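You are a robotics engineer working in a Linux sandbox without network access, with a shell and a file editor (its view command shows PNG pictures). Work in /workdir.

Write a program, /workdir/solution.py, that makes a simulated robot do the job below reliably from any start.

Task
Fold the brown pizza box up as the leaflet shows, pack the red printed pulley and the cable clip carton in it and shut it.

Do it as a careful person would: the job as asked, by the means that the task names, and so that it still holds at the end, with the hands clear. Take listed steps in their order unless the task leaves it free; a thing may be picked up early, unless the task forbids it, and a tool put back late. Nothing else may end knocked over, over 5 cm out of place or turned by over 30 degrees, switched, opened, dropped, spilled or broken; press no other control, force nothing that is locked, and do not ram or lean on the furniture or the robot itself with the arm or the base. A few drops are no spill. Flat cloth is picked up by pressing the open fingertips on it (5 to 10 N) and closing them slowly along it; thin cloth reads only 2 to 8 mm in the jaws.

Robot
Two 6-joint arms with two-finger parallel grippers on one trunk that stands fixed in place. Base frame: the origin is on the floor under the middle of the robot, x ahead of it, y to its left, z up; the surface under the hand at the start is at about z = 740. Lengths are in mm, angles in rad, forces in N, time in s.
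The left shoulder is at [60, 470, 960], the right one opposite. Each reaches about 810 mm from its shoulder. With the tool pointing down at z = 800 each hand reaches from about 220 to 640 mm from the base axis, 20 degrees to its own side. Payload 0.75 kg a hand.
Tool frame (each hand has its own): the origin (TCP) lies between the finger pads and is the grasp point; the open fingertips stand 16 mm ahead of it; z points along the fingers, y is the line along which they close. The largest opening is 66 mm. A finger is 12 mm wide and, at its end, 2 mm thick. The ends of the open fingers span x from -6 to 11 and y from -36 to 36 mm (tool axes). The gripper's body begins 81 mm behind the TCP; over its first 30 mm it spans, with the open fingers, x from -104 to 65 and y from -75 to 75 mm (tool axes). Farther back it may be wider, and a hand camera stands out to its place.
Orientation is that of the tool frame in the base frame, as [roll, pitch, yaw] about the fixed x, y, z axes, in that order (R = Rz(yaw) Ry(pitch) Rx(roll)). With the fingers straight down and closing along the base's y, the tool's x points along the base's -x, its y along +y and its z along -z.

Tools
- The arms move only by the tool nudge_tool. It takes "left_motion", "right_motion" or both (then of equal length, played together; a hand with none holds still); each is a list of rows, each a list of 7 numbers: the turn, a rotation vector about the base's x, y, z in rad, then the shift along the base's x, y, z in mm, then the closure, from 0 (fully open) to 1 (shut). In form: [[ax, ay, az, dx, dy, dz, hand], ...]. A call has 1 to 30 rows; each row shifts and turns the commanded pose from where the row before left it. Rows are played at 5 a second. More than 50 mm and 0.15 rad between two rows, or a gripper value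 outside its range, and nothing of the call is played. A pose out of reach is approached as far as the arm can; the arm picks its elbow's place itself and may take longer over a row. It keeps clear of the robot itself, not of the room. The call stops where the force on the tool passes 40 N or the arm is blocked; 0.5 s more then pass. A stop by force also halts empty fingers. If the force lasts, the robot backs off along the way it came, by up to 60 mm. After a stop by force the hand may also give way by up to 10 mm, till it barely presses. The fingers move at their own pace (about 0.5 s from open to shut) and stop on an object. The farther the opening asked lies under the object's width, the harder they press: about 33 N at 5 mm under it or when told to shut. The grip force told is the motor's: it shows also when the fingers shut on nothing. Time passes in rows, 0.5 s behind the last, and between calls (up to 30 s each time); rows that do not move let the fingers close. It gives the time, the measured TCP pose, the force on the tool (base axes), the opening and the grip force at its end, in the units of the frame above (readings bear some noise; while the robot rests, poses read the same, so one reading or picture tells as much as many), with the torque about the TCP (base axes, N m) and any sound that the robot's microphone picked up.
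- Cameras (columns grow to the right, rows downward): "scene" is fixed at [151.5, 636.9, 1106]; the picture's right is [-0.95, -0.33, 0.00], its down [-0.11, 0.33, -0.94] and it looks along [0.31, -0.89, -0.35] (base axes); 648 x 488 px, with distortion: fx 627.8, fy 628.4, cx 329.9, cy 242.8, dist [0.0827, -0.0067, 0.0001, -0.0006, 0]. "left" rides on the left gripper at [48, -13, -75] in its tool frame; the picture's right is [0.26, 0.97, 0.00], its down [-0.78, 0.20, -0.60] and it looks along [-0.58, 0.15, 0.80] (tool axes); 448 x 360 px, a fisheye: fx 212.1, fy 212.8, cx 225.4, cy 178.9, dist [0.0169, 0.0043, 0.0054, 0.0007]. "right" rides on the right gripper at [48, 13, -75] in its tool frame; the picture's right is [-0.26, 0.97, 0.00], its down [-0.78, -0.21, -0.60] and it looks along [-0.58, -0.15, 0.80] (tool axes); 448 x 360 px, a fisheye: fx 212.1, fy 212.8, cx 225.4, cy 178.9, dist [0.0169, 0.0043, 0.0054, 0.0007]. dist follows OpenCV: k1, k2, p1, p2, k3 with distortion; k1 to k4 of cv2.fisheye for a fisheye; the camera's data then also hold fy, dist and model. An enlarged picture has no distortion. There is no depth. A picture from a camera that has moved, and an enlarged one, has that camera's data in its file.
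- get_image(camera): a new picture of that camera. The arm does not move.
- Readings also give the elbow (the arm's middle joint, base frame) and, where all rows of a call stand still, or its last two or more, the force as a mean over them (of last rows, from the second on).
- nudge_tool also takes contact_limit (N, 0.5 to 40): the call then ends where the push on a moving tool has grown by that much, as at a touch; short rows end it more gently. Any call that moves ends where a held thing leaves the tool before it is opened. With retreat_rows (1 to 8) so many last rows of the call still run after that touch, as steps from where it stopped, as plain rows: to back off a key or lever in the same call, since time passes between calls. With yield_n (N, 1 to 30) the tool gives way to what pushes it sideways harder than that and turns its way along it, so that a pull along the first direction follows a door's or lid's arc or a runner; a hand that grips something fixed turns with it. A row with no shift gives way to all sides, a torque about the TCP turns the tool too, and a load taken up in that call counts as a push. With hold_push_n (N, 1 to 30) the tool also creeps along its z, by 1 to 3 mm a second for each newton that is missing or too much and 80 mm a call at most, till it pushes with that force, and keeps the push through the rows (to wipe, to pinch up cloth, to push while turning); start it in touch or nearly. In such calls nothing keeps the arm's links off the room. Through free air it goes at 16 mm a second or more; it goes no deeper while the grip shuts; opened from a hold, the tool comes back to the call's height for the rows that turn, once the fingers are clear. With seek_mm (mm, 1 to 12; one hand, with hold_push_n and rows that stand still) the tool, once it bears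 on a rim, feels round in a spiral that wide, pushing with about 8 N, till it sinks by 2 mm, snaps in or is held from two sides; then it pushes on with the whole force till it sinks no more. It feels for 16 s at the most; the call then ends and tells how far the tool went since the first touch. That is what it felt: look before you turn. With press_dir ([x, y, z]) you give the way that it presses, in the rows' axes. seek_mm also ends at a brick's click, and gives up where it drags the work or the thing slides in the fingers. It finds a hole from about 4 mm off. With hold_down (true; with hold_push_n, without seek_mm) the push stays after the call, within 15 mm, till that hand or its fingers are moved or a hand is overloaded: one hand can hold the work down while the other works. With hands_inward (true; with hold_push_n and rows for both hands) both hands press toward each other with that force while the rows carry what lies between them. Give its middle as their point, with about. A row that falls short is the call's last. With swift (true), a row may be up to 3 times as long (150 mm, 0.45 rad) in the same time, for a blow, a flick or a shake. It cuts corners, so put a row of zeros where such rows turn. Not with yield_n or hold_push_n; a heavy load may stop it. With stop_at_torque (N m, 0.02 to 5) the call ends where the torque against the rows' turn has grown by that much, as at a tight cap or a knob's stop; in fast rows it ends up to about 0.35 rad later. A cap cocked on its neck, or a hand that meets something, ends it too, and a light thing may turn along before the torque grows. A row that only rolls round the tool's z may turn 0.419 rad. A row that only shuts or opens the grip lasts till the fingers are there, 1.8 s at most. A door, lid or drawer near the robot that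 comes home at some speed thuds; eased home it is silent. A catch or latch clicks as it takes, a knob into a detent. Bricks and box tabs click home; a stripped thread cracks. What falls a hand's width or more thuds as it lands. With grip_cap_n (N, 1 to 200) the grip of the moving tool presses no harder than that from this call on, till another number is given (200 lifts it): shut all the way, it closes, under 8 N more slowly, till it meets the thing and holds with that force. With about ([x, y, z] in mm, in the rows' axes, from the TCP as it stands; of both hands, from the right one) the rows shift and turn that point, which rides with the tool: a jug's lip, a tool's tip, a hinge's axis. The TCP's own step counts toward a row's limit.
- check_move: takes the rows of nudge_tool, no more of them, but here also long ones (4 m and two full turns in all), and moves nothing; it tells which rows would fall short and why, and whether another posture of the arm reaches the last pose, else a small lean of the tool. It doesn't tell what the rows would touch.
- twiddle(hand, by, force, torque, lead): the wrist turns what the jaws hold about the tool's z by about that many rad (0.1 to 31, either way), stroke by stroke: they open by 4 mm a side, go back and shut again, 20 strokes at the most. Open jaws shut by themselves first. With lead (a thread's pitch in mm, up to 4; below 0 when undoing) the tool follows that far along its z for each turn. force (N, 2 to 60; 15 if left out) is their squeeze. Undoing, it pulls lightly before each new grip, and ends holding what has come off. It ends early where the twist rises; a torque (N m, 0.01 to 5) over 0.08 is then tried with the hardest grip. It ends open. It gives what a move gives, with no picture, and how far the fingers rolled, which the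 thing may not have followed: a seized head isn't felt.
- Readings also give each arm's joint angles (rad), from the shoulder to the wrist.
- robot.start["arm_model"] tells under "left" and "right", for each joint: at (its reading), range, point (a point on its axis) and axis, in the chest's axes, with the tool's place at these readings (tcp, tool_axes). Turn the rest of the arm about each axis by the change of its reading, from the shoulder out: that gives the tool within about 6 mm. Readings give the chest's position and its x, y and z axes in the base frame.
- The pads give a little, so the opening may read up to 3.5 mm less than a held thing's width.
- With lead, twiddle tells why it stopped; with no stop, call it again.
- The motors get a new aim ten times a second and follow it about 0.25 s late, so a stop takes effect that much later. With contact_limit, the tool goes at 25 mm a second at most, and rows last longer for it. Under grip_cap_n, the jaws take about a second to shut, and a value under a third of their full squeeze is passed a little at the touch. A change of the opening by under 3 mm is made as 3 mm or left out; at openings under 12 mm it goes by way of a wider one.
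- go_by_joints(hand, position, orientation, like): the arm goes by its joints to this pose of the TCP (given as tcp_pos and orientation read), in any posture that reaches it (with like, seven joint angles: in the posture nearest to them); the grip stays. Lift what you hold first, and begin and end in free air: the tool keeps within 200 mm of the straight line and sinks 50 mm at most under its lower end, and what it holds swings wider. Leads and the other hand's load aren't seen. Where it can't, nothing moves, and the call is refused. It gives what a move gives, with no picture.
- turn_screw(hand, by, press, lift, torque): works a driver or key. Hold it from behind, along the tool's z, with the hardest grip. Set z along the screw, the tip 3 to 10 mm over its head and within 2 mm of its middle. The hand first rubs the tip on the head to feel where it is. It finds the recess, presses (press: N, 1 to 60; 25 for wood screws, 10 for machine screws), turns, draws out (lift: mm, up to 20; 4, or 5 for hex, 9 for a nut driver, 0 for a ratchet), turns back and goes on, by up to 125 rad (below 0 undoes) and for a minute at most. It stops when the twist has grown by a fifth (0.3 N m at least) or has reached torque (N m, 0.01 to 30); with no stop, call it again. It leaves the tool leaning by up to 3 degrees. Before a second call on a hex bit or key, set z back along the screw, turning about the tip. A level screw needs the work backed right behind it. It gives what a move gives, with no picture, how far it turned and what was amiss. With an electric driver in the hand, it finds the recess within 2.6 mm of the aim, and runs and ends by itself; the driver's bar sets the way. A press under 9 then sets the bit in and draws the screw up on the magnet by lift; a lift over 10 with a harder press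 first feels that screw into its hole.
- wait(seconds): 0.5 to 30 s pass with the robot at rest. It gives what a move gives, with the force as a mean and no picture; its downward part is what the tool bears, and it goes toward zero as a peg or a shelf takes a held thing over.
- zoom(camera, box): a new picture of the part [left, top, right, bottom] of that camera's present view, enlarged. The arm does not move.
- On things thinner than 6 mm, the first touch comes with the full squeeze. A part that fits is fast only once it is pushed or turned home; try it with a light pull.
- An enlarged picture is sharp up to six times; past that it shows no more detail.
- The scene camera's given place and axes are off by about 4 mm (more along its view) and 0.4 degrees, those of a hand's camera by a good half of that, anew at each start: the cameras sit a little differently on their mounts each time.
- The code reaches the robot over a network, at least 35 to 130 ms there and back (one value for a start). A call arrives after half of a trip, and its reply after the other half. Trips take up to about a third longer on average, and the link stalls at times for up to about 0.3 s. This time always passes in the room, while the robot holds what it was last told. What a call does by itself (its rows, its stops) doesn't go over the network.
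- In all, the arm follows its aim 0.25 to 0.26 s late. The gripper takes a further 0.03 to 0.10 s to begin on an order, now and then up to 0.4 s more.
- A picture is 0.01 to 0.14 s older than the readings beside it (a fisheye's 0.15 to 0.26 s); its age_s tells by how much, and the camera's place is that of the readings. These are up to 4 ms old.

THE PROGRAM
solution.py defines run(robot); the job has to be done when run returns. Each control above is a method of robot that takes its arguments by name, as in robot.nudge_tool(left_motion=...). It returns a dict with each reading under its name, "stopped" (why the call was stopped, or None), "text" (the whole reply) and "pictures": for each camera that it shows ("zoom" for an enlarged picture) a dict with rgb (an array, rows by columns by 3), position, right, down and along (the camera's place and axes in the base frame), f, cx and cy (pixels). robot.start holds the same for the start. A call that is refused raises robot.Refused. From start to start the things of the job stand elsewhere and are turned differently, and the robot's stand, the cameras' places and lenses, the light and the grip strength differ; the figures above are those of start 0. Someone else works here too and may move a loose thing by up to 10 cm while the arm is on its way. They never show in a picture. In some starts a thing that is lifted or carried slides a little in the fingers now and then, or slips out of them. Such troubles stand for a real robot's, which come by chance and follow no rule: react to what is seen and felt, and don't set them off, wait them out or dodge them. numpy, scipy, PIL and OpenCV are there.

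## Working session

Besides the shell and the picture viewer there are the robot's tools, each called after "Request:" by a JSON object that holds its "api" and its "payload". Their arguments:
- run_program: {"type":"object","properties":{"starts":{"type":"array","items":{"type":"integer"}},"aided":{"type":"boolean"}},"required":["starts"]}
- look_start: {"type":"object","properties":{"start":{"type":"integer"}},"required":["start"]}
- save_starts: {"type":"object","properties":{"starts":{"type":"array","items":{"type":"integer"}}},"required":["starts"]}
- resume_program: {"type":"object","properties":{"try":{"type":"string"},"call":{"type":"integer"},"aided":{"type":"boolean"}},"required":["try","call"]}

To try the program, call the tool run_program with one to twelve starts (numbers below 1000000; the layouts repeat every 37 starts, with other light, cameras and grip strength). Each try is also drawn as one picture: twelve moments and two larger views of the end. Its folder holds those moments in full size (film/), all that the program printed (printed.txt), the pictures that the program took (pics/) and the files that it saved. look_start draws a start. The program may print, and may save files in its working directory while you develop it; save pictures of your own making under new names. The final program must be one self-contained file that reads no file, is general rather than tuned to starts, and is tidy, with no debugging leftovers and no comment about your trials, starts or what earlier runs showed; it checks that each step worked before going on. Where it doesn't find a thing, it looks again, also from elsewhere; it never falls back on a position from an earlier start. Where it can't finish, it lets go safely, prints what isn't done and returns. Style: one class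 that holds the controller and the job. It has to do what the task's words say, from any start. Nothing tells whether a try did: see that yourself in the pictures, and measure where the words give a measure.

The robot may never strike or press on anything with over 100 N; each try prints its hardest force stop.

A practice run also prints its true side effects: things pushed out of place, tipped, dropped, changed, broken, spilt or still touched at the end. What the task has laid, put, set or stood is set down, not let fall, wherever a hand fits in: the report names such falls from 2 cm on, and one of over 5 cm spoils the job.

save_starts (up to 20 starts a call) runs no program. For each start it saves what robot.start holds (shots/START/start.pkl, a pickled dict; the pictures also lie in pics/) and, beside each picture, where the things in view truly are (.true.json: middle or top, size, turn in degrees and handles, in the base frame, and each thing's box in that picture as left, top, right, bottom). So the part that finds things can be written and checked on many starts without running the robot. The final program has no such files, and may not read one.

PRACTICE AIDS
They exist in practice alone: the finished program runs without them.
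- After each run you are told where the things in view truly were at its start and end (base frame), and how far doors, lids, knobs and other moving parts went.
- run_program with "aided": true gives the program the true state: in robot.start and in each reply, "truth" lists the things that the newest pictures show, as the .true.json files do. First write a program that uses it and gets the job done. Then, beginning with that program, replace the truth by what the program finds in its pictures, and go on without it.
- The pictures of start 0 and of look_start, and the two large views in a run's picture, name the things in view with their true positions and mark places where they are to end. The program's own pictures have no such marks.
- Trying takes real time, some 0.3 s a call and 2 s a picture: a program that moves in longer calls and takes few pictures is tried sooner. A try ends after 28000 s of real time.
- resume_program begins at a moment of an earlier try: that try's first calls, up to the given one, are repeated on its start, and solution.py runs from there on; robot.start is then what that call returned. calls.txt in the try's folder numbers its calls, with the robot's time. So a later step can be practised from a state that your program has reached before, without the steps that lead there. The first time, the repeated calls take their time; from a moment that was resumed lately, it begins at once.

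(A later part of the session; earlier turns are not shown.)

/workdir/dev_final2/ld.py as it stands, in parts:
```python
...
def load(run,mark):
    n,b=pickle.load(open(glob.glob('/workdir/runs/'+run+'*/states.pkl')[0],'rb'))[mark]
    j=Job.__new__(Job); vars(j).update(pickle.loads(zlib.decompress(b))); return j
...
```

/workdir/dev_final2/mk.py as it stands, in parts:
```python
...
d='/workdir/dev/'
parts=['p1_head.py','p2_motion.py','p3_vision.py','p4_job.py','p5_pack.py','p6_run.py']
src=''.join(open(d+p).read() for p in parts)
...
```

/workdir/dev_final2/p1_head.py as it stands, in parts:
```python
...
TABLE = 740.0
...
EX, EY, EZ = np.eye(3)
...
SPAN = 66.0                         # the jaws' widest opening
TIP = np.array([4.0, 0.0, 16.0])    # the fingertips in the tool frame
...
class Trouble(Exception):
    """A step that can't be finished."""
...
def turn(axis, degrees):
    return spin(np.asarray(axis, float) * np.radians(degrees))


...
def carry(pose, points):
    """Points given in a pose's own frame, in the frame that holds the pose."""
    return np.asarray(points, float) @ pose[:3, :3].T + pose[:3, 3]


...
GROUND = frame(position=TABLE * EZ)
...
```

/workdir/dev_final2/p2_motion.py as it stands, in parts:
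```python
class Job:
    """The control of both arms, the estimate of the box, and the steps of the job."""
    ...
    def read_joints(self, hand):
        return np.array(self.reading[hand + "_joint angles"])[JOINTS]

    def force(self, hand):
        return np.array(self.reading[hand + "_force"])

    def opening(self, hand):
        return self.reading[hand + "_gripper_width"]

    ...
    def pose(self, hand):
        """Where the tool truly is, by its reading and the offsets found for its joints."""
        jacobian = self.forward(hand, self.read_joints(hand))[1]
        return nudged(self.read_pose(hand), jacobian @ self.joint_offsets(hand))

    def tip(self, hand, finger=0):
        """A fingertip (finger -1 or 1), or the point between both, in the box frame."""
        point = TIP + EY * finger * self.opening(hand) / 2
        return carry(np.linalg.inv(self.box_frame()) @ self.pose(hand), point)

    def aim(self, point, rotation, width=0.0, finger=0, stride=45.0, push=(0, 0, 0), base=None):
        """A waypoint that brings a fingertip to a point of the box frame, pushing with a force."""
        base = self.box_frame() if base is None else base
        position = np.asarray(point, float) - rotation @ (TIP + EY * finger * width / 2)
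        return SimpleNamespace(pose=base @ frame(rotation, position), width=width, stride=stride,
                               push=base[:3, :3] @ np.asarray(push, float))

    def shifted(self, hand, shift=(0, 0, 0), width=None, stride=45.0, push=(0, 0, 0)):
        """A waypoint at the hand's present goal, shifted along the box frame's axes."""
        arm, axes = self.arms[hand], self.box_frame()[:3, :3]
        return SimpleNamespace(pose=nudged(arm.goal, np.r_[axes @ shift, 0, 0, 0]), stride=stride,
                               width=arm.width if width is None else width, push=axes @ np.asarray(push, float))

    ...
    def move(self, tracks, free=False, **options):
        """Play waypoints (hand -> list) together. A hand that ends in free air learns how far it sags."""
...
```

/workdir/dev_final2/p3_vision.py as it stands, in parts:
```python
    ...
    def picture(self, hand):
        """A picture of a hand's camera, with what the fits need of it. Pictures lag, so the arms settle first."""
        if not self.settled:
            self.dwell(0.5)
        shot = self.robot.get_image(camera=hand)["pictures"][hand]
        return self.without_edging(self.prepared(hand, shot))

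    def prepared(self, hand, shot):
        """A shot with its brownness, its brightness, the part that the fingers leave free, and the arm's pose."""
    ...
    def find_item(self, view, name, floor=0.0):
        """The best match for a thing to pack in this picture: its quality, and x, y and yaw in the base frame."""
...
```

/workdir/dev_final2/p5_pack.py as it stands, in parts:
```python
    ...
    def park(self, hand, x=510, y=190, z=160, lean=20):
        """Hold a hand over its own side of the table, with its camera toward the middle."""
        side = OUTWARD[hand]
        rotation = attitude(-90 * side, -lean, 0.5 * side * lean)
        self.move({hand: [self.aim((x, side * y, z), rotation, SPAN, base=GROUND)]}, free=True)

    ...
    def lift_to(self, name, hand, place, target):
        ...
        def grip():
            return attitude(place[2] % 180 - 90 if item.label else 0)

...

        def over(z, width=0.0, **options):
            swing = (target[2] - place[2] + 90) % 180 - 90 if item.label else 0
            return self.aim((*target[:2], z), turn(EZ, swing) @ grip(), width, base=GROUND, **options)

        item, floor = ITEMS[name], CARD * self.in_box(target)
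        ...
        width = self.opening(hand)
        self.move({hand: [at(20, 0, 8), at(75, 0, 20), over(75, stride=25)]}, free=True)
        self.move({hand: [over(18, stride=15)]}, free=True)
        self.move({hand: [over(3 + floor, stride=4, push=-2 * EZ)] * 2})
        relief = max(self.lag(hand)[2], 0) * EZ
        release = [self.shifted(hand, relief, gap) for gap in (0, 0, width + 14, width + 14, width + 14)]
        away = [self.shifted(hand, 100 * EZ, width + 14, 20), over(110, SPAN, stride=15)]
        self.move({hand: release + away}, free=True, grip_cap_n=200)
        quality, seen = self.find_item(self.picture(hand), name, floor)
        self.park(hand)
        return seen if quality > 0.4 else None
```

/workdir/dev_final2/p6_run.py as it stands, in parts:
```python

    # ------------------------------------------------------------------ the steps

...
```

```bash
cd /workdir/dev; python3 - <<'EOF'
s=open('p5_pack.py').read()
s=s.replace('''        def over(z, width=0.0, **options):
            swing = (target[2] - place[2] + 90) % 180 - 90 if item.label else 0
            return self.aim((*target[:2], z), turn(EZ, swing) @ grip(), width, base=GROUND, **options)
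''','''        def over(z, width=0.0, lean=0.0, **options):
            swing = (target[2] - place[2] + 90) % 180 - 90 if item.label else 0
            return self.aim((*target[:2], z), turn(EZ, swing) @ grip() @ turn(EY, lean), width, base=GROUND, **options)
''')
s=s.replace('''        quality, seen = self.find_item(self.picture(hand), name, floor)
        self.park(hand)
        return seen if quality > 0.4 else None
''','''        view = self.shed(name, hand, lambda z, lean=0: over(z + floor, width + 14, lean, stride=15))
        quality, seen = self.find_item(view, name, floor)
        self.park(hand)
        return seen if quality > 0.4 else None

    def shed(self, name, hand, over):
        """A picture from the risen hand. A thing that clings to a finger is first set down again and levered off."""
        for lean in (17, 17, 22, 22):
            view = self.picture(hand)
            if self.find_item(view, name, self.tip(hand)[2] - 4)[0] < 0.5:
                return view
            self.move({hand: [over(18)]}, free=True)
            self.move({hand: [over(9), over(5), over(3), over(3, lean), over(3, -lean), over(3), over(9)]})
            self.move({hand: [over(45)]}, free=True)
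        raise Trouble(f"the {name} clings to a finger")
''')
open('p5_pack.py','w').write(s)
EOF
cat p1_head.py p2_motion.py p3_vision.py p4_job.py p5_pack.py p6_run.py > cand.py; awk 'length>120' cand.py; ls ../shots | head -3; cat ../runs/082_start83/pics/387_right.json | head -c 900; echo
cat > t40.py <<'EOF'
import sys,glob,json,pickle,cv2,numpy as np
from types import SimpleNamespace
from multiprocessing import Pool
import cand as S
st=pickle.load(open(sorted(glob.glob('/workdir/shots/*/start.pkl'))[0],'rb'))
def one(f):
    d=json.load(open(f)); hand=f[:-5].split('_')[-1]
    p=np.array(d['position']); 
    job=S.Job(SimpleNamespace(start=st)); job.room=SimpleNamespace(left=340,right=-400,near=200)
    shot={**st['pictures'][hand],**d,'rgb':cv2.imread(f[:-5]+'.png')[...,::-1]}
    v=job.prepared(hand,shot); h=p[2]-740-91
    return f.split('runs/')[1],p.round(),[round(job.find_item(v,n,h-4)[0],2) for n in S.ITEMS],[round(job.find_item(v,n,2.6)[0],2) for n in S.ITEMS]
fs=[]
for f in sorted(glob.glob('/workdir/runs/08[234]_*/pics/*_[lr]*.json')):
    if 'true' in f or int(f.split('/')[-1].split('_')[0])<330: continue
    d=json.load(open(f)); p=d['position']
    if 225<p[0]<400 and abs(p[1])<75 and p[2]<965 and d['along'][2]<-0.74: fs.append(f)
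with Pool(4) as P:
    for r in P.map(one,fs): print(*r)
EOF
time python3 t40.py
```

```text
0
1
10
{"position": [316.7, 12.9, 934.8], "right": [0.2679, 0.9631, -0.0293], "down": [0.7769, -0.1979, 0.5976], "along": [0.5698, -0.1829, -0.8013], "f": 212.1, "cx": 225.4, "cy": 178.9, "fy": 212.8, "dist": [0.0169, 0.0043, 0.0054, 0.0007], "model": "fisheye", "age_s": 0.187}
082_start111/pics/421_left.json [310. -13. 935.] [np.float64(0.26), np.float64(0.11)] [np.float64(0.95), np.float64(0.56)]
082_start111/pics/451_right.json [281. -43. 937.] [np.float64(0.69), 0.0] [np.float64(0.88), np.float64(0.81)]
082_start112/pics/335_right.json [392. -53. 955.] [0.0, 0.0] [np.float64(0.08), np.float64(0.86)]
082_start112/pics/392_right.json [316.  21. 933.] [np.float64(0.16), np.float64(0.04)] [np.float64(0.95), np.float64(0.76)]
082_start112/pics/422_left.json [316. -47. 935.] [np.float64(0.22), 0.0] [np.float64(0.95), np.float64(0.81)]
082_start177/pics/538_left.json [328. -10. 941.] [np.float64(0.2), np.float64(0.06)] [np.float64(0.93), np.float64(0.48)]
082_start177/pics/568_left.json [326. -43. 941.] [np.float64(0.2), 0.0] [np.float64(0.96), np.float64(0.77)]
082_start65/pics/344_right.json [384. -48. 951.] [0.0, 0.0] [np.float64(0.19), np.float64(0.29)]
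082_start65/pics/356_right.json [387. -50. 957.] [0.0, 0.0] [np.float64(0.25), np.float64(0.41)]
082_start65/pics/414_right.json [316.  13. 940.] [np.float64(0.14), 0.0] [np.float64(0.94), np.float64(0.11)]
082_start65/pics/444_left.json [285.  35. 934.] [np.float64(0.16), np.float64(0.45)] [np.float64(0.9), np.float64(0.78)]
082_start67/pics/385_left.json [320. -17. 938.] [np.float64(0.21), np.float64(0.06)] [np.float64(0.94), np.float64(0.55)]
082_start67/pics/415_right.json [296. -44. 935.] [np.float64(0.68), 0.0] [np.float64(0.94), np.float64(0.77)]
082_start68/pics/340_right.json [390. -56. 956.] [0.0, 0.0] [np.float64(0.42), 0.0]
082_start68/pics/398_right.json [308.   2. 937.] [np.float64(0.14), 0.0] [np.float64(0.95), 0.0]
082_start68/pics/421_right.json [301.  42. 934.] [np.float64(0.38), np.float64(0.39)] [np.float64(0.91), np.float64(0.79)]
082_start83/pics/387_right.json [317.  13. 935.] [np.float64(0.81), np.float64(0.12)] [np.float64(0.24), np.float64(0.88)]
082_start83/pics/501_right.json [313. -24. 950.] [np.float64(0.69), np.float64(0.1)] [0.0, np.float64(0.56)]
082_start83/pics/543_right.json [312. -21. 952.] [np.float64(0.67), np.float64(0.1)] [0.0, np.float64(0.61)]
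082_start83/pics/577_right.json [310. -20. 948.] [np.float64(0.67), np.float64(0.1)] [0.0, np.float64(0.57)]
082_start83/pics/611_right.json [311. -22. 947.] [np.float64(0.7), np.float64(0.11)] [0.0, np.float64(0.56)]
082_start83/pics/645_right.json [310. -23. 948.] [np.float64(0.7), np.float64(0.11)] [0.0, np.float64(0.55)]
082_start83/pics/679_right.json [311. -23. 948.] [np.float64(0.7), np.float64(0.11)] [0.0, np.float64(0.63)]
082_start83/pics/712_right.json [307. -22. 947.] [np.float64(0.69), np.float64(0.1)] [0.0, np.float64(0.54)]
082_start83/pics/757_right.json [310. -23. 954.] [np.float64(0.68), np.float64(0.09)] [0.0, np.float64(0.58)]
082_start83/pics/791_right.json [308. -23. 948.] [np.float64(0.69), np.float64(0.11)] [0.0, np.float64(0.62)]
082_start83/pics/825_right.json [310. -20. 949.] [np.float64(0.7), np.float64(0.1)] [0.0, np.float64(0.6)]
082_start83/pics/858_right.json [309. -24. 948.] [np.float64(0.69), np.float64(0.11)] [0.0, np.float64(0.64)]
082_start83/pics/892_right.json [308. -22. 946.] [np.float64(0.68), np.float64(0.1)] [0.0, np.float64(0.54)]
082_start83/pics/926_right.json [305. -21. 946.] [np.float64(0.69), np.float64(0.1)] [0.0, np.float64(0.58)]
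082_start84/pics/358_right.json [387. -58. 950.] [0.0, 0.0] [np.float64(0.75), 0.0]
082_start84/pics/370_right.json [391. -56. 958.] [0.0, 0.0] [np.float64(0.77), 0.0]
082_start84/pics/426_left.json [317. -14. 936.] [np.float64(0.23), 0.0] [np.float64(0.92), np.float64(0.23)]
082_start84/pics/449_right.json [317.  36. 933.] [np.float64(0.3), np.float64(0.4)] [np.float64(0.86), np.float64(0.85)]
082_start85/pics/424_right.json [327.  11. 938.] [np.float64(0.15), 0.0] [np.float64(0.8), np.float64(0.12)]
082_start85/pics/454_left.json [323. -43. 935.] [np.float64(0.13), 0.0] [np.float64(0.93), np.float64(0.79)]
082_start86/pics/357_right.json [389. -51. 951.] [np.float64(0.07), 0.0] [np.float64(0.53), np.float64(0.23)]
082_start86/pics/370_right.json [397. -52. 952.] [np.float64(0.08), 0.0] [np.float64(0.72), np.float64(0.25)]
082_start86/pics/429_left.json [320. -16. 939.] [np.float64(0.11), 0.0] [np.float64(0.91), 0.0]
082_start86/pics/460_right.json [310.  50. 937.] [np.float64(0.14), np.float64(0.47)] [np.float64(0.93), np.float64(0.76)]
082_start87/pics/335_right.json [390. -49. 960.] [0.0, 0.0] [np.float64(0.89), np.float64(0.09)]
082_start87/pics/392_left.json [317.  -4. 937.] [np.float64(0.16), 0.0] [np.float64(0.95), 0.0]
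082_start87/pics/422_right.json [304.  54. 933.] [np.float64(0.36), np.float64(0.74)] [np.float64(0.93), np.float64(0.86)]
082_start88/pics/428_right.json [386. -47. 950.] [np.float64(0.11), 0.0] [np.float64(0.75), np.float64(0.14)]
082_start88/pics/440_right.json [386. -48. 955.] [np.float64(0.1), 0.0] [np.float64(0.69), np.float64(0.21)]
082_start88/pics/499_right.json [319.  16. 936.] [np.float64(0.15), 0.0] [np.float64(0.95), 0.0]
082_start88/pics/529_left.json [318. -48. 933.] [np.float64(0.44), 0.0] [np.float64(0.95), np.float64(0.86)]
083_start83/pics/385_right.json [315.  10. 835.] [np.float64(0.76), np.float64(0.85)] [np.float64(0.75), np.float64(0.83)]
083_start83/pics/389_right.json [316.  10. 835.] [np.float64(0.78), np.float64(0.84)] [np.float64(0.77), np.float64(0.87)]
083_start83/pics/392_right.json [315.   8. 836.] [np.float64(0.78), np.float64(0.87)] [np.float64(0.77), np.float64(0.88)]
083_start83/pics/395_right.json [314.   6. 848.] [np.float64(0.82), np.float64(0.78)] [np.float64(0.72), np.float64(0.88)]
083_start83/pics/398_right.json [314.   7. 906.] [np.float64(0.78), np.float64(0.32)] [np.float64(0.48), np.float64(0.88)]
083_start83/pics/401_right.json [314.   8. 915.] [np.float64(0.82), np.float64(0.12)] [0.0, np.float64(0.88)]
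084_start83/pics/389_right.json [315.   8. 832.] [np.float64(0.74), 0.0] [np.float64(0.77), np.float64(0.74)]
084_start83/pics/392_right.json [313.   6. 872.] [np.float64(0.4), np.float64(0.51)] [np.float64(0.86), np.float64(0.88)]
/workdir/dev/cand.py:766: RuntimeWarning: invalid value encountered in scalar divide
  return np.clip(colour[mask], 0, 1).sum() / (mask.sum() + ((colour[around] + 1) / 2).sum()), place

real	0m11.742s
user	0m20.763s
sys	0m1.132s
```

```bash
cd /workdir/dev; python3 - <<'EOF'
s=open('p5_pack.py').read()
a=s.index("        view = self.shed(name, hand"); b=s.index("    # ------------------------------------------------------------------ the steps")
s=s[:a]+'''        seen = self.left_behind(name, hand, floor, lambda z, lean=0: over(z + floor, width + 14, lean, stride=15))
        self.park(hand)
        return seen

    def left_behind(self, name, hand, floor, over):
        """Where a thing just let go lies, or None. If it clings to a finger, it is set down again and levered off."""
        for lean in (17, 17, 22, 22):
            view, tip = self.picture(hand), carry(self.pose(hand), TIP)
            (lying, seen), (aloft, place) = (self.find_item(view, name, z) for z in (floor, tip[2] - TABLE - 4))
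            if aloft <= max(lying, 0.5) or np.linalg.norm(place[:2] - tip[:2]) > 25:
                return seen if lying > 0.4 else None
            self.move({hand: [over(18)]}, free=True)
            self.move({hand: [over(9), over(5), over(3), over(3, lean), over(3, -lean), over(3), over(9)]})
            self.move({hand: [over(45)]}, free=True)
        raise Trouble(f"the {name} clings to a finger")

'''+s[b:]
open('p5_pack.py','w').write(s)
s=open('p3_vision.py').read()
o="(mask.sum() + ((colour[around] + 1) / 2).sum())"
assert o in s
s=s.replace(o,"max(1, mask.sum() + ((colour[around] + 1) / 2).sum())")
open('p3_vision.py','w').write(s)
EOF
cat p1_head.py p2_motion.py p3_vision.py p4_job.py p5_pack.py p6_run.py > cand.py; awk 'length>120' cand.py; diff cand.py ../final_082.py
python3 - <<'EOF'
import pickle,glob,os
f='/workdir/shots/83/start.pkl' if os.path.exists('/workdir/shots/83/start.pkl') else '/workdir/shots/9/start.pkl'
print(f)
st=pickle.load(open(f,'rb'))
import json,numpy as np
am=json.loads(json.dumps(st['arm_model'],default=lambda a:np.asarray(a).tolist()))
src=open('/workdir/dev/cand.py').read()
src+=f'''

def run(robot):
    robot.start["arm_model"]={am!r}
    job=Job(robot); job.room=SimpleNamespace(left=340,right=-400,near=200); job.state[:3]=338,0,-90
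    hand="right"; width=job.opening(hand); job.arms[hand].width=0
    tip=carry(job.pose(hand),TIP); R=job.pose(hand)[:3,:3]; floor=tip[2]-TABLE-3; print(tip,floor)
    job.arms[hand].joints=job.read_joints(hand)
    def over(z,w,lean=0,**o): return job.aim((*tip[:2],z),R@turn(EY,lean),w,base=GROUND,**o)
    job.move({{hand:[job.shifted(hand,(0,0,0),g) for g in (0,0,width+14,width+14,width+14)]+[job.shifted(hand,100*EZ,width+14,20),over(110,SPAN,stride=15)]}},free=True,grip_cap_n=200)
    f=job.find_item
    def spy(*a):
        r=f(*a); print(a[1:],r,job.tip(hand),job.force(hand)); return r
    job.find_item=spy
    print(job.left_behind("pulley",hand,floor,lambda z,lean=0: over(z+floor,width+14,lean,stride=15)))
'''
open('/workdir/solution.py','w').write(src)
EOF
```

```text
1133c1133
<         def over(z, width=0.0, lean=0.0, **options):
---
>         def over(z, width=0.0, **options):
1135c1135
<             return self.aim((*target[:2], z), turn(EZ, swing) @ grip() @ turn(EY, lean), width, base=GROUND, **options)
---
>             return self.aim((*target[:2], z), turn(EZ, swing) @ grip(), width, base=GROUND, **options)
1154,1155c1154
<         view = self.shed(name, hand, lambda z, lean=0: over(z + floor, width + 14, lean, stride=15))
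<         quality, seen = self.find_item(view, name, floor)
---
>         quality, seen = self.find_item(self.picture(hand), name, floor)
1158,1168d1156
< 
<     def shed(self, name, hand, over):
<         """A picture from the risen hand. A thing that clings to a finger is first set down again and levered off."""
<         for lean in (17, 17, 22, 22):
<             view = self.picture(hand)
<             if self.find_item(view, name, self.tip(hand)[2] - 4)[0] < 0.5:
<                 return view
<             self.move({hand: [over(18)]}, free=True)
<             self.move({hand: [over(9), over(5), over(3), over(3, lean), over(3, -lean), over(3), over(9)]})
<             self.move({hand: [over(45)]}, free=True)
<         raise Trouble(f"the {name} clings to a finger")
/workdir/shots/9/start.pkl
Traceback (most recent call last):
  File "<stdin>", line 2, in <module>
ValueError: substring not found
```

Request:
{"api": "resume_program", "payload": {"try": "082_start83", "call": 339}}

```text
start 83: the program crashed; ended at 569 s after 1 calls; force stops 0; side effects: order pulley is still touched; picture: runs/085_start83/film.png
truly, at the start (base frame, mm): brown pizza box middle [393.0, 12.0, 741.0], turned 178.0 degrees; red printed pulley middle [570.0, -10.0, 748.0], turned 12.0 degrees; brown pizza box inside top [393.0, 10.0, 743.0], turned 178.0 degrees; cable clip carton middle [612.0, -105.0, 748.0], turned 76.0 degrees; brown pizza box back wall middle [389.0, -99.0, 741.0], turned to -0.0 degrees (shut 90.0, open 0.0); brown pizza box lid middle [386.0, -205.0, 741.0], turned to 0.0 degrees (shut 90.0, open 0.0); brown pizza box right lid wing middle [289.0, -205.0, 741.0], turned to 0.0 degrees (shut 90.0, open 0.0); brown pizza box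 left lid wing middle [481.0, -212.0, 741.0], turned to 0.0 degrees (shut 90.0, open 0.0); brown pizza box right back ear middle [283.0, -95.0, 741.0], turned to 0.0 degrees (shut 90.0, open 0.0); brown pizza box left back ear middle [495.0, -102.0, 741.0], turned to 0.0 degrees (shut 90.0, open 0.0); brown pizza box lid flap middle [382.0, -306.0, 741.0], turned to 0.0 degrees (shut 90.0, open 0.0); brown pizza box right side middle [287.0, 16.0, 741.0], turned to 0.0 degrees (shut 90.0, open 0.0); brown pizza box left side middle [499.0, 8.0, 741.0], turned to 0.0 degrees (shut 90.0, open 0.0); brown pizza box right front ear middle [291.0, 128.0, 741.0], turned to -0.0 degrees (shut 90.0, open 0.0); brown pizza box front wall middle [397.0, 123.0, 741.0], turned to -0.0 degrees (shut 90.0, open 0.0); brown pizza box wall top middle [397.0, 151.0, 741.0], turned to -0.0 degrees (shut 90.0, open 0.0)
truly, at the end (base frame, mm): brown pizza box middle [338.0, -1.0, 741.0], turned 91.0 degrees; red printed pulley middle [354.0, 5.0, 838.0], turned 10.0 degrees; brown pizza box inside top [336.0, -1.0, 743.0], turned 91.0 degrees; cable clip carton middle [612.0, -105.0, 748.0], turned 76.0 degrees; brown pizza box wall top middle [421.0, 0.0, 791.0], turned to 82.0 degrees (shut 90.0, open 0.0); brown pizza box inner wall middle [418.0, 0.0, 767.0], turned to 97.1 degrees (shut 90.0, open 0.0); brown pizza box front wall middle [425.0, 0.0, 766.0], turned to 89.5 degrees (shut 90.0, open 0.0); brown pizza box left side middle [340.0, -83.0, 766.0], turned to 88.8 degrees (shut 90.0, open 0.0); brown pizza box right side middle [336.0, 81.0, 766.0], turned to 89.0 degrees (shut 90.0, open 0.0); brown pizza box left back ear middle [259.0, -58.0, 767.0], turned to 96.8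 degrees (shut 90.0, open 0.0); brown pizza box right back ear middle [254.0, 51.0, 766.0], turned to 91.0 degrees (shut 90.0, open 0.0); brown pizza box back wall middle [233.0, -4.0, 758.0], turned to 43.3 degrees (shut 90.0, open 0.0); brown pizza box left lid wing middle [190.0, -78.0, 858.0], turned to 99.5 degrees (shut 90.0, open 0.0); brown pizza box lid middle [174.0, -5.0, 845.0], turned to 16.2 degrees (shut 90.0, open 0.0); brown pizza box right lid wing middle [187.0, 69.0, 858.0], turned to 100.2 degrees (shut 90.0, open 0.0); red scrap tray middle [455.0, 295.0, 754.0], turned -90.0 degrees
truly, parts that move: brown pizza box back wall turns from 90 (shut) to 0 (open) degrees: -0 at the start, -0 to 43.3 on the way, 43.3 at the end; brown pizza box lid turns from 90 (shut) to 0 (open) degrees: 0 at the start, 0 to 16.2 on the way, 16.2 at the end; brown pizza box right lid wing turns from 90 (shut) to 0 (open) degrees: 0 at the start, 0 to 100.2 on the way, 100.2 at the end; brown pizza box left lid wing turns from 90 (shut) to 0 (open) degrees: 0 at the start, 0 to 99.5 on the way, 99.5 at the end; brown pizza box right back ear turns from 90 (shut) to 0 (open) degrees: 0 at the start, 0 to 91 on the way, 91 at the end; brown pizza box left back ear turns from 90 (shut) to 0 (open) degrees: 0 at the start, 0 to 96.8 on the way, 96.8 at the end; brown pizza box lid flap turns from 90 (shut) to 0 (open) degrees: 0 at the start, 0 to 0 on the way, 0 at the end; brown pizza box right side turns from 90 (shut) to 0 (open) degrees: 0 at the start, 0 to 89 on the way, 89 at the end
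[357.86407637  -5.35071213 745.11287013] 2.1128701300151533
Traceback (most recent call last):
  File "solution.py", line 1569, in run
    print(job.left_behind("pulley",hand,floor,lambda z,lean=0: over(z+floor,width+14,lean,stride=15)))
          ^^^^^^^^^^^^^^^
AttributeError: 'Job' object has no attribute 'left_behind'
```

```bash
cd /workdir; cp final_082.py solution.py
```

```text
(no output)
```

```bash
cd /workdir/dev; set -e; python3 - <<'EOF'
s=open('p5_pack.py').read()
a=s.index("        view = self.shed(name, hand"); m='raise Trouble(f"the {name} clings to a finger")\n'; b=s.index(m)+len(m)
s=s[:a]+'''        seen = self.left_behind(name, hand, floor, lambda z, lean=0: over(z + floor, width + 14, lean, stride=15))
        self.park(hand)
        return seen

    def left_behind(self, name, hand, floor, over):
        """Where a thing just let go lies, or None. If it clings to a finger, it is set down again and levered off."""
        for lean in (17, 17, 22, 22):
            view, tip = self.picture(hand), carry(self.pose(hand), TIP)
            (lying, seen), (aloft, place) = (self.find_item(view, name, z) for z in (floor, tip[2] - TABLE - 4))
            if aloft <= max(lying, 0.5) or np.linalg.norm(place[:2] - tip[:2]) > 25:
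                return seen if lying > 0.4 else None
            self.move({hand: [over(18)]}, free=True)
            self.move({hand: [over(9), over(5), over(3), over(3, lean), over(3, -lean), over(3), over(9)]})
            self.move({hand: [over(45)]}, free=True)
        raise Trouble(f"the {name} clings to a finger")
'''+s[b:]
open('p5_pack.py','w').write(s)
s=open('p3_vision.py').read()
o="(mask.sum() + ((colour[around] + 1) / 2).sum())"
assert o in s
s=s.replace(o,"max(1, mask.sum() + ((colour[around] + 1) / 2).sum())")
open('p3_vision.py','w').write(s)
EOF
cat p1_head.py p2_motion.py p3_vision.py p4_job.py p5_pack.py p6_run.py > cand.py; awk 'length>120' cand.py; diff cand.py ../final_082.py || true
python3 - <<'EOF'
old=open('/workdir/runs/085_start83/solution.py').read()
open('/workdir/solution.py','w').write(open('/workdir/dev/cand.py').read()+'\n\n'+old[old.rindex('def run(robot):'):])
EOF
python3 -m py_compile ../solution.py; grep -c left_behind ../solution.py
```

```text
766c766
<         return np.clip(colour[mask], 0, 1).sum() / max(1, mask.sum() + ((colour[around] + 1) / 2).sum()), place
---
>         return np.clip(colour[mask], 0, 1).sum() / (mask.sum() + ((colour[around] + 1) / 2).sum()), place
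1133c1133
<         def over(z, width=0.0, lean=0.0, **options):
---
>         def over(z, width=0.0, **options):
1135c1135
<             return self.aim((*target[:2], z), turn(EZ, swing) @ grip() @ turn(EY, lean), width, base=GROUND, **options)
---
>             return self.aim((*target[:2], z), turn(EZ, swing) @ grip(), width, base=GROUND, **options)
1154c1154
<         seen = self.left_behind(name, hand, floor, lambda z, lean=0: over(z + floor, width + 14, lean, stride=15))
---
>         quality, seen = self.find_item(self.picture(hand), name, floor)
1156,1168c1156
<         return seen
< 
<     def left_behind(self, name, hand, floor, over):
<         """Where a thing just let go lies, or None. If it clings to a finger, it is set down again and levered off."""
<         for lean in (17, 17, 22, 22):
<             view, tip = self.picture(hand), carry(self.pose(hand), TIP)
<             (lying, seen), (aloft, place) = (self.find_item(view, name, z) for z in (floor, tip[2] - TABLE - 4))
<             if aloft <= max(lying, 0.5) or np.linalg.norm(place[:2] - tip[:2]) > 25:
<                 return seen if lying > 0.4 else None
<             self.move({hand: [over(18)]}, free=True)
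<             self.move({hand: [over(9), over(5), over(3), over(3, lean), over(3, -lean), over(3), over(9)]})
<             self.move({hand: [over(45)]}, free=True)
<         raise Trouble(f"the {name} clings to a finger")
---
>         return seen if quality > 0.4 else None
3
```

Request:
{"api": "resume_program", "payload": {"try": "082_start83", "call": 339}}

```text
start 83: the program ran to its end; ended at 579 s after 8 calls; force stops 0; side effects: none; picture: runs/086_start83/film.png
truly, at the start (base frame, mm): brown pizza box middle [393.0, 12.0, 741.0], turned 178.0 degrees; red printed pulley middle [570.0, -10.0, 748.0], turned 12.0 degrees; brown pizza box inside top [393.0, 10.0, 743.0], turned 178.0 degrees; cable clip carton middle [612.0, -105.0, 748.0], turned 76.0 degrees; brown pizza box back wall middle [389.0, -99.0, 741.0], turned to -0.0 degrees (shut 90.0, open 0.0); brown pizza box lid middle [386.0, -205.0, 741.0], turned to 0.0 degrees (shut 90.0, open 0.0); brown pizza box right lid wing middle [289.0, -205.0, 741.0], turned to 0.0 degrees (shut 90.0, open 0.0); brown pizza box left lid wing middle [481.0, -212.0, 741.0], turned to 0.0 degrees (shut 90.0, open 0.0); brown pizza box right back ear middle [283.0, -95.0, 741.0], turned to 0.0 degrees (shut 90.0, open 0.0); brown pizza box left back ear middle [495.0, -102.0, 741.0], turned to 0.0 degrees (shut 90.0, open 0.0); brown pizza box lid flap middle [382.0, -306.0, 741.0], turned to 0.0 degrees (shut 90.0, open 0.0); brown pizza box right side middle [287.0, 16.0, 741.0], turned to 0.0 degrees (shut 90.0, open 0.0); brown pizza box left side middle [499.0, 8.0, 741.0], turned to 0.0 degrees (shut 90.0, open 0.0); brown pizza box right front ear middle [291.0, 128.0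, 741.0], turned to -0.0 degrees (shut 90.0, open 0.0); brown pizza box front wall middle [397.0, 123.0, 741.0], turned to -0.0 degrees (shut 90.0, open 0.0); brown pizza box wall top middle [397.0, 151.0, 741.0], turned to -0.0 degrees (shut 90.0, open 0.0)
truly, at the end (base frame, mm): brown pizza box middle [338.0, 0.0, 741.0], turned 91.0 degrees; red printed pulley middle [358.0, 2.0, 751.0], turned 9.0 degrees; brown pizza box inside top [337.0, 0.0, 743.0], turned 91.0 degrees; cable clip carton middle [612.0, -105.0, 748.0], turned 76.0 degrees; brown pizza box wall top middle [422.0, 2.0, 791.0], turned to 82.0 degrees (shut 90.0, open 0.0); brown pizza box inner wall middle [418.0, 2.0, 767.0], turned to 97.1 degrees (shut 90.0, open 0.0); brown pizza box front wall middle [425.0, 2.0, 766.0], turned to 89.5 degrees (shut 90.0, open 0.0); brown pizza box left side middle [340.0, -82.0, 766.0], turned to 88.8 degrees (shut 90.0, open 0.0); brown pizza box right side middle [336.0, 82.0, 766.0], turned to 89.0 degrees (shut 90.0, open 0.0); brown pizza box left back ear middle [260.0, -57.0, 767.0], turned to 96.8 degrees (shut 90.0, open 0.0); brown pizza box right back ear middle [254.0, 52.0, 766.0], turned to 91.0 degrees (shut 90.0, open 0.0); brown pizza box back wall middle [234.0, -3.0, 758.0], turned to 42.9 degrees (shut 90.0, open 0.0); brown pizza box lid middle [174.0, -4.0, 845.0], turned to 16.1 degrees (shut 90.0, open 0.0); brown pizza box left lid wing middle [190.0, -78.0, 857.0], turned to 99.5 degrees (shut 90.0, open 0.0); brown pizza box right lid wing middle [186.0, 70.0, 857.0], turned to 100.2 degrees (shut 90.0, open 0.0); red scrap tray middle [455.0, 295.0, 754.0], turned -90.0 degrees
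truly, parts that move: brown pizza box back wall turns from 90 (shut) to 0 (open) degrees: -0 at the start, -0 to 43.3 on the way, 42.9 at the end; brown pizza box lid turns from 90 (shut) to 0 (open) degrees: 0 at the start, 0 to 16.2 on the way, 16.1 at the end; brown pizza box right lid wing turns from 90 (shut) to 0 (open) degrees: 0 at the start, 0 to 100.2 on the way, 100.2 at the end; brown pizza box left lid wing turns from 90 (shut) to 0 (open) degrees: 0 at the start, 0 to 99.5 on the way, 99.5 at the end; brown pizza box right back ear turns from 90 (shut) to 0 (open) degrees: 0 at the start, 0 to 91 on the way, 91 at the end; brown pizza box left back ear turns from 90 (shut) to 0 (open) degrees: 0 at the start, 0 to 96.8 on the way, 96.8 at the end; brown pizza box lid flap turns from 90 (shut) to 0 (open) degrees: 0 at the start, 0 to 0 on the way, 0 at the end; brown pizza box right side turns from 90 (shut) to 0 (open) degrees: 0 at the start, 0 to 89 on the way, 89 at the end
[357.86407637  -5.35071213 745.11287013] 2.1128701300151533
('pulley', np.float64(2.1128701300151533)) (0.0, None) [ 7.06229753 18.50211378 93.59121199] [ 0.8  0.5 -2.6]
('pulley', np.float64(89.5912119886923)) (np.float64(0.8155217891985553), array([356.09414226,   1.49790795,   0.        ])) [ 7.06229753 18.50211378 93.59121199] [ 0.8  0.5 -2.6]
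('pulley', np.float64(2.1128701300151533)) (np.float64(0.8640177803941663), array([358.96178344,  -3.40021231,   0.        ])) [ 6.89001579 21.21484568 41.12629029] [ 2.7  4.3 -2.5]
('pulley', np.float64(37.12629028994604)) (np.float64(0.3952182514721389), array([346.98198198,   8.29279279,   0.        ])) [ 6.89001579 21.21484568 41.12629029] [ 2.7  4.3 -2.5]
[358.96178344  -3.40021231   0.        ]
```

```bash
cd /workdir; cp final_082.py solution.py
```

```text
(no output)
```

```bash
cd /workdir; cp dev/cand.py solution.py; cp solution.py final_087.py; mkdir -p dev_final3; cp dev/p[1-6]_*.py dev_final3/; python3 -m py_compile solution.py; tail -5 solution.py; for s in 69 70 71 72 73 90 91 94 95 120; do ls -d runs/*_start$s 2>/dev/null; done
```

```text
        print("The box is folded, packed and shut.")


def run(robot):
    Job(robot).work()
```

Request:
{"api": "run_program", "payload": {"starts": [120,69,70,71,72,73,90,91,94,95]}}

```text
start 120: the program ran to its end; ended at 660 s after 411 calls; force stops 0; side effects: none; picture: runs/087_start120/film.png
truly, at the start (base frame, mm): brown pizza box middle [393.0, 12.0, 741.0], turned 178.0 degrees; red printed pulley middle [570.0, -10.0, 748.0], turned 12.0 degrees; brown pizza box inside top [393.0, 10.0, 743.0], turned 178.0 degrees; cable clip carton middle [612.0, -105.0, 748.0], turned 76.0 degrees; brown pizza box right front ear middle [291.0, 128.0, 741.0], turned to -0.0 degrees (shut 90.0, open 0.0); brown pizza box front wall middle [397.0, 123.0, 741.0], turned to -0.0 degrees (shut 90.0, open 0.0); brown pizza box wall top middle [397.0, 151.0, 741.0], turned to -0.0 degrees (shut 90.0, open 0.0); brown pizza box right side middle [287.0, 16.0, 741.0], turned to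 0.0 degrees (shut 90.0, open 0.0); brown pizza box inner wall middle [398.0, 179.0, 741.0], turned to 0.0 degrees (shut 90.0, open 0.0); brown pizza box left front ear middle [503.0, 121.0, 741.0], turned to -0.0 degrees (shut 90.0, open 0.0); brown pizza box right lid wing middle [289.0, -205.0, 741.0], turned to 0.0 degrees (shut 90.0, open 0.0); brown pizza box left side middle [499.0, 8.0, 741.0], turned to 0.0 degrees (shut 90.0, open 0.0); brown pizza box right back ear middle [283.0, -95.0, 741.0], turned to 0.0 degrees (shut 90.0, open 0.0); brown pizza box lid middle [386.0, -205.0, 741.0], turned to 0.0 degrees (shut 90.0, open 0.0); brown pizza box back wall middle [389.0, -99.0, 741.0], turned to -0.0 degrees (shut 90.0, open 0.0); red scrap tray middle [455.0, 295.0, 754.0], turned -90.0 degrees
truly, at the end (base frame, mm): brown pizza box inside top [370.0, 67.0, 743.0], turned 179.0 degrees; brown pizza box wall top middle [372.0, 152.0, 791.0], turned to 89.1 degrees (shut 90.0, open 0.0); brown pizza box back wall middle [369.0, -19.0, 766.0], turned to 87.5 degrees (shut 90.0, open 0.0); brown pizza box front wall middle [372.0, 155.0, 766.0], turned to 89.4 degrees (shut 90.0, open 0.0); brown pizza box lid flap middle [372.0, 144.0, 769.0], turned to 86.8 degrees (shut 90.0, open 0.0); brown pizza box inner wall middle [372.0, 148.0, 766.0], turned to 90.0 degrees (shut 90.0, open 0.0); red scrap tray middle [455.0, 295.0, 754.0], turned -90.0 degrees; brown pizza box lid middle [370.0, 61.0, 790.0], turned to 92.8 degrees (shut 90.0, open 0.0); black thumb nut middle [440.0, 438.0, 804.0], turned -90.0 degrees; brown pizza box left side middle [452.0, 67.0, 766.0], turned to 89.3 degrees (shut 90.0, open 0.0); brown pizza box right lid wing middle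 [297.0, 66.0, 771.0], turned to 100.3 degrees (shut 90.0, open 0.0); brown pizza box right side middle [288.0, 70.0, 766.0], turned to 89.3 degrees (shut 90.0, open 0.0); big white gear middle [440.0, 500.0, 808.0], turned -90.0 degrees; green bearing cover middle [440.0, 500.0, 791.0], turned -90.0 degrees; new drive shaft middle [440.0, 500.0, 790.0], turned -90.0 degrees; white carrying handle middle [275.0, -545.0, 790.0], turned 0.0 degrees
truly, parts that move: brown pizza box right front ear turns from 90 (shut) to 0 (open) degrees: -0 at the start, -7.9 to 137.8 on the way, 89.6 at the end; brown pizza box front wall turns from 90 (shut) to 0 (open) degrees: -0 at the start, -1.3 to 90.6 on the way, 89.4 at the end; brown pizza box wall top turns from 90 (shut) to 0 (open) degrees: -0 at the start, -0 to 97.6 on the way, 89.1 at the end; brown pizza box right side turns from 90 (shut) to 0 (open) degrees: 0 at the start, 0 to 138.4 on the way, 89.3 at the end; brown pizza box inner wall turns from 90 (shut) to 0 (open) degrees: 0 at the start, 0 to 99.5 on the way, 90 at the end; brown pizza box left front ear turns from 90 (shut) to 0 (open) degrees: -0 at the start, -3.1 to 136.4 on the way, 89.6 at the end; brown pizza box right lid wing turns from 90 (shut) to 0 (open) degrees: 0 at the start, 0 to 169 on the way, 100.3 at the end; brown pizza box left side turns from 90 (shut) to 0 (open) degrees: 0 at the start, 0 to 136 on the way, 89.3 at the end
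The box is folded, packed and shut.

start 69: the program ran to its end; ended at 64 s after 75 calls; force stops 0; side effects: none; picture: runs/087_start69/film.png
truly, at the start (base frame, mm): brown pizza box middle [381.0, 11.0, 741.0], turned 149.0 degrees; red printed pulley middle [595.0, 209.0, 748.0], turned -84.0 degrees; brown pizza box inside top [380.0, 10.0, 743.0], turned 149.0 degrees; cable clip carton middle [557.0, -85.0, 748.0], turned 70.0 degrees; brown pizza box back wall middle [323.0, -84.0, 741.0], turned to -0.0 degrees (shut 90.0, open 0.0); brown pizza box lid middle [268.0, -175.0, 741.0], turned to -0.0 degrees (shut 90.0, open 0.0); brown pizza box left back ear middle [414.0, -139.0, 741.0], turned to 0.0 degrees (shut 90.0, open 0.0); brown pizza box left lid wing middle [349.0, -227.0, 741.0], turned to 0.0 degrees (shut 90.0, open 0.0); brown pizza box right front ear middle [349.0, 162.0, 741.0], turned to -0.0 degrees (shut 90.0, open 0.0); brown pizza box right back ear middle [233.0, -28.0, 741.0], turned to 0.0 degrees (shut 90.0, open 0.0); brown pizza box right lid wing middle [184.0, -127.0, 741.0], turned to 0.0 degrees (shut 90.0, open 0.0); brown pizza box wall top middle [453.0, 130.0, 741.0], turned to -0.0 degrees (shut 90.0, open 0.0); brown pizza box inner wall middle [467.0, 154.0, 741.0], turned to -0.0 degrees (shut 90.0, open 0.0); brown pizza box front wall middle [439.0, 106.0, 741.0], turned to -0.0 degrees (shut 90.0, open 0.0); brown pizza box left side middle [472.0, -44.0, 741.0], turned to -0.0 degrees (shut 90.0, open 0.0); brown pizza box lid flap middle [216.0, -261.0, 741.0], turned to 0.0 degrees (shut 90.0, open 0.0)
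truly, at the end (base frame, mm): brown pizza box middle [381.0, 11.0, 741.0], turned 149.0 degrees; red printed pulley middle [595.0, 209.0, 748.0], turned -84.0 degrees; brown pizza box inside top [380.0, 10.0, 743.0], turned 149.0 degrees; cable clip carton middle [557.0, -85.0, 748.0], turned 70.0 degrees; brown pizza box front wall middle [439.0, 106.0, 741.0], turned to -0.0 degrees (shut 90.0, open 0.0); brown pizza box left lid wing middle [349.0, -227.0, 741.0], turned to 0.0 degrees (shut 90.0, open 0.0); brown pizza box right front ear middle [349.0, 162.0, 741.0], turned to -0.0 degrees (shut 90.0, open 0.0); brown pizza box wall top middle [453.0, 130.0, 741.0], turned to -0.0 degrees (shut 90.0, open 0.0); brown pizza box right side middle [290.0, 66.0, 741.0], turned to 0.0 degrees (shut 90.0, open 0.0); brown pizza box inner wall middle [467.0, 154.0, 741.0], turned to -0.0 degrees (shut 90.0, open 0.0); brown pizza box left back ear middle [414.0, -139.0, 741.0], turned to 0.0 degrees (shut 90.0, open 0.0); brown pizza box lid middle [268.0, -175.0, 741.0], turned to -0.0 degrees (shut 90.0, open 0.0); brown pizza box left front ear middle [530.0, 52.0, 741.0], turned to -0.0 degrees (shut 90.0, open 0.0); brown pizza box left side middle [472.0, -44.0, 741.0], turned to -0.0 degrees (shut 90.0, open 0.0); brown pizza box back wall middle [323.0, -84.0, 741.0], turned to -0.0 degrees (shut 90.0, open 0.0); white carrying handle middle [325.0, -445.0, 790.0], turned 0.0 degrees
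truly, parts that move: brown pizza box back wall turns from 90 (shut) to 0 (open) degrees: -0 at the start, -0 to -0 on the way, -0 at the end; brown pizza box lid turns from 90 (shut) to 0 (open) degrees: -0 at the start, -0 to -0 on the way, -0 at the end; brown pizza box left back ear turns from 90 (shut) to 0 (open) degrees: 0 at the start, 0 to 0 on the way, 0 at the end; brown pizza box left lid wing turns from 90 (shut) to 0 (open) degrees: 0 at the start, 0 to 0 on the way, 0 at the end; brown pizza box right front ear turns from 90 (shut) to 0 (open) degrees: -0 at the start, -0 to -0 on the way, -0 at the end; brown pizza box right back ear turns from 90 (shut) to 0 (open) degrees: 0 at the start, 0 to 0 on the way, 0 at the end; brown pizza box right lid wing turns from 90 (shut) to 0 (open) degrees: 0 at the start, 0 to 0 on the way, 0 at the end; brown pizza box wall top turns from 90 (shut) to 0 (open) degrees: -0 at the start, -0 to -0 on the way, -0 at the end
Trouble in trying to find the blank: the box is nowhere to be seen
Trouble in trying to find the blank: the box is nowhere to be seen
Trouble in trying to find the blank: the box is nowhere to be seen
Trouble in trying to find the blank: the box is nowhere to be seen
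Trouble in trying to find the blank: the box is nowhere to be seen
Not done: find the blank, make room for the blank, fold the far wall up, fold the near wall up, fold the back ears in, fold the front ears in, fold the front wall up, lock the inner wall's tabs, fold the far wing in, fold the near wing in, fold the flap in, fold the back wall up, pack the pulley, pack the carton, shut the lid

start 70: the program ran to its end; ended at 670 s after 411 calls; force stops 0; side effects: none; picture: runs/087_start70/film.png
truly, at the start (base frame, mm): brown pizza box middle [365.0, 28.0, 741.0], turned 166.0 degrees; red printed pulley middle [561.0, 223.0, 748.0], turned -67.0 degrees; brown pizza box inside top [364.0, 26.0, 743.0], turned 166.0 degrees; cable clip carton middle [576.0, 82.0, 748.0], turned -6.0 degrees; brown pizza box back wall middle [339.0, -80.0, 741.0], turned to -0.0 degrees (shut 90.0, open 0.0); brown pizza box left back ear middle [442.0, -105.0, 741.0], turned to 0.0 degrees (shut 90.0, open 0.0); brown pizza box lid middle [314.0, -184.0, 741.0], turned to 0.0 degrees (shut 90.0, open 0.0); brown pizza box right back ear middle [236.0, -55.0, 741.0], turned to 0.0 degrees (shut 90.0, open 0.0); red scrap tray middle [455.0, 395.0, 754.0], turned -90.0 degrees; brown pizza box left lid wing middle [406.0, -209.0, 741.0], turned to 0.0 degrees (shut 90.0, open 0.0); brown pizza box left side middle [468.0, 3.0, 741.0], turned to 0.0 degrees (shut 90.0, open 0.0); brown pizza box right lid wing middle [220.0, -164.0, 741.0], turned to 0.0 degrees (shut 90.0, open 0.0); brown pizza box inner wall middle [404.0, 190.0, 741.0], turned to 0.0 degrees (shut 90.0, open 0.0); brown pizza box right side middle [262.0, 53.0, 741.0], turned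 to 0.0 degrees (shut 90.0, open 0.0); black thumb nut middle [440.0, 538.0, 804.0], turned -90.0 degrees; brown pizza box wall top middle [397.0, 163.0, 741.0], turned to -0.0 degrees (shut 90.0, open 0.0)
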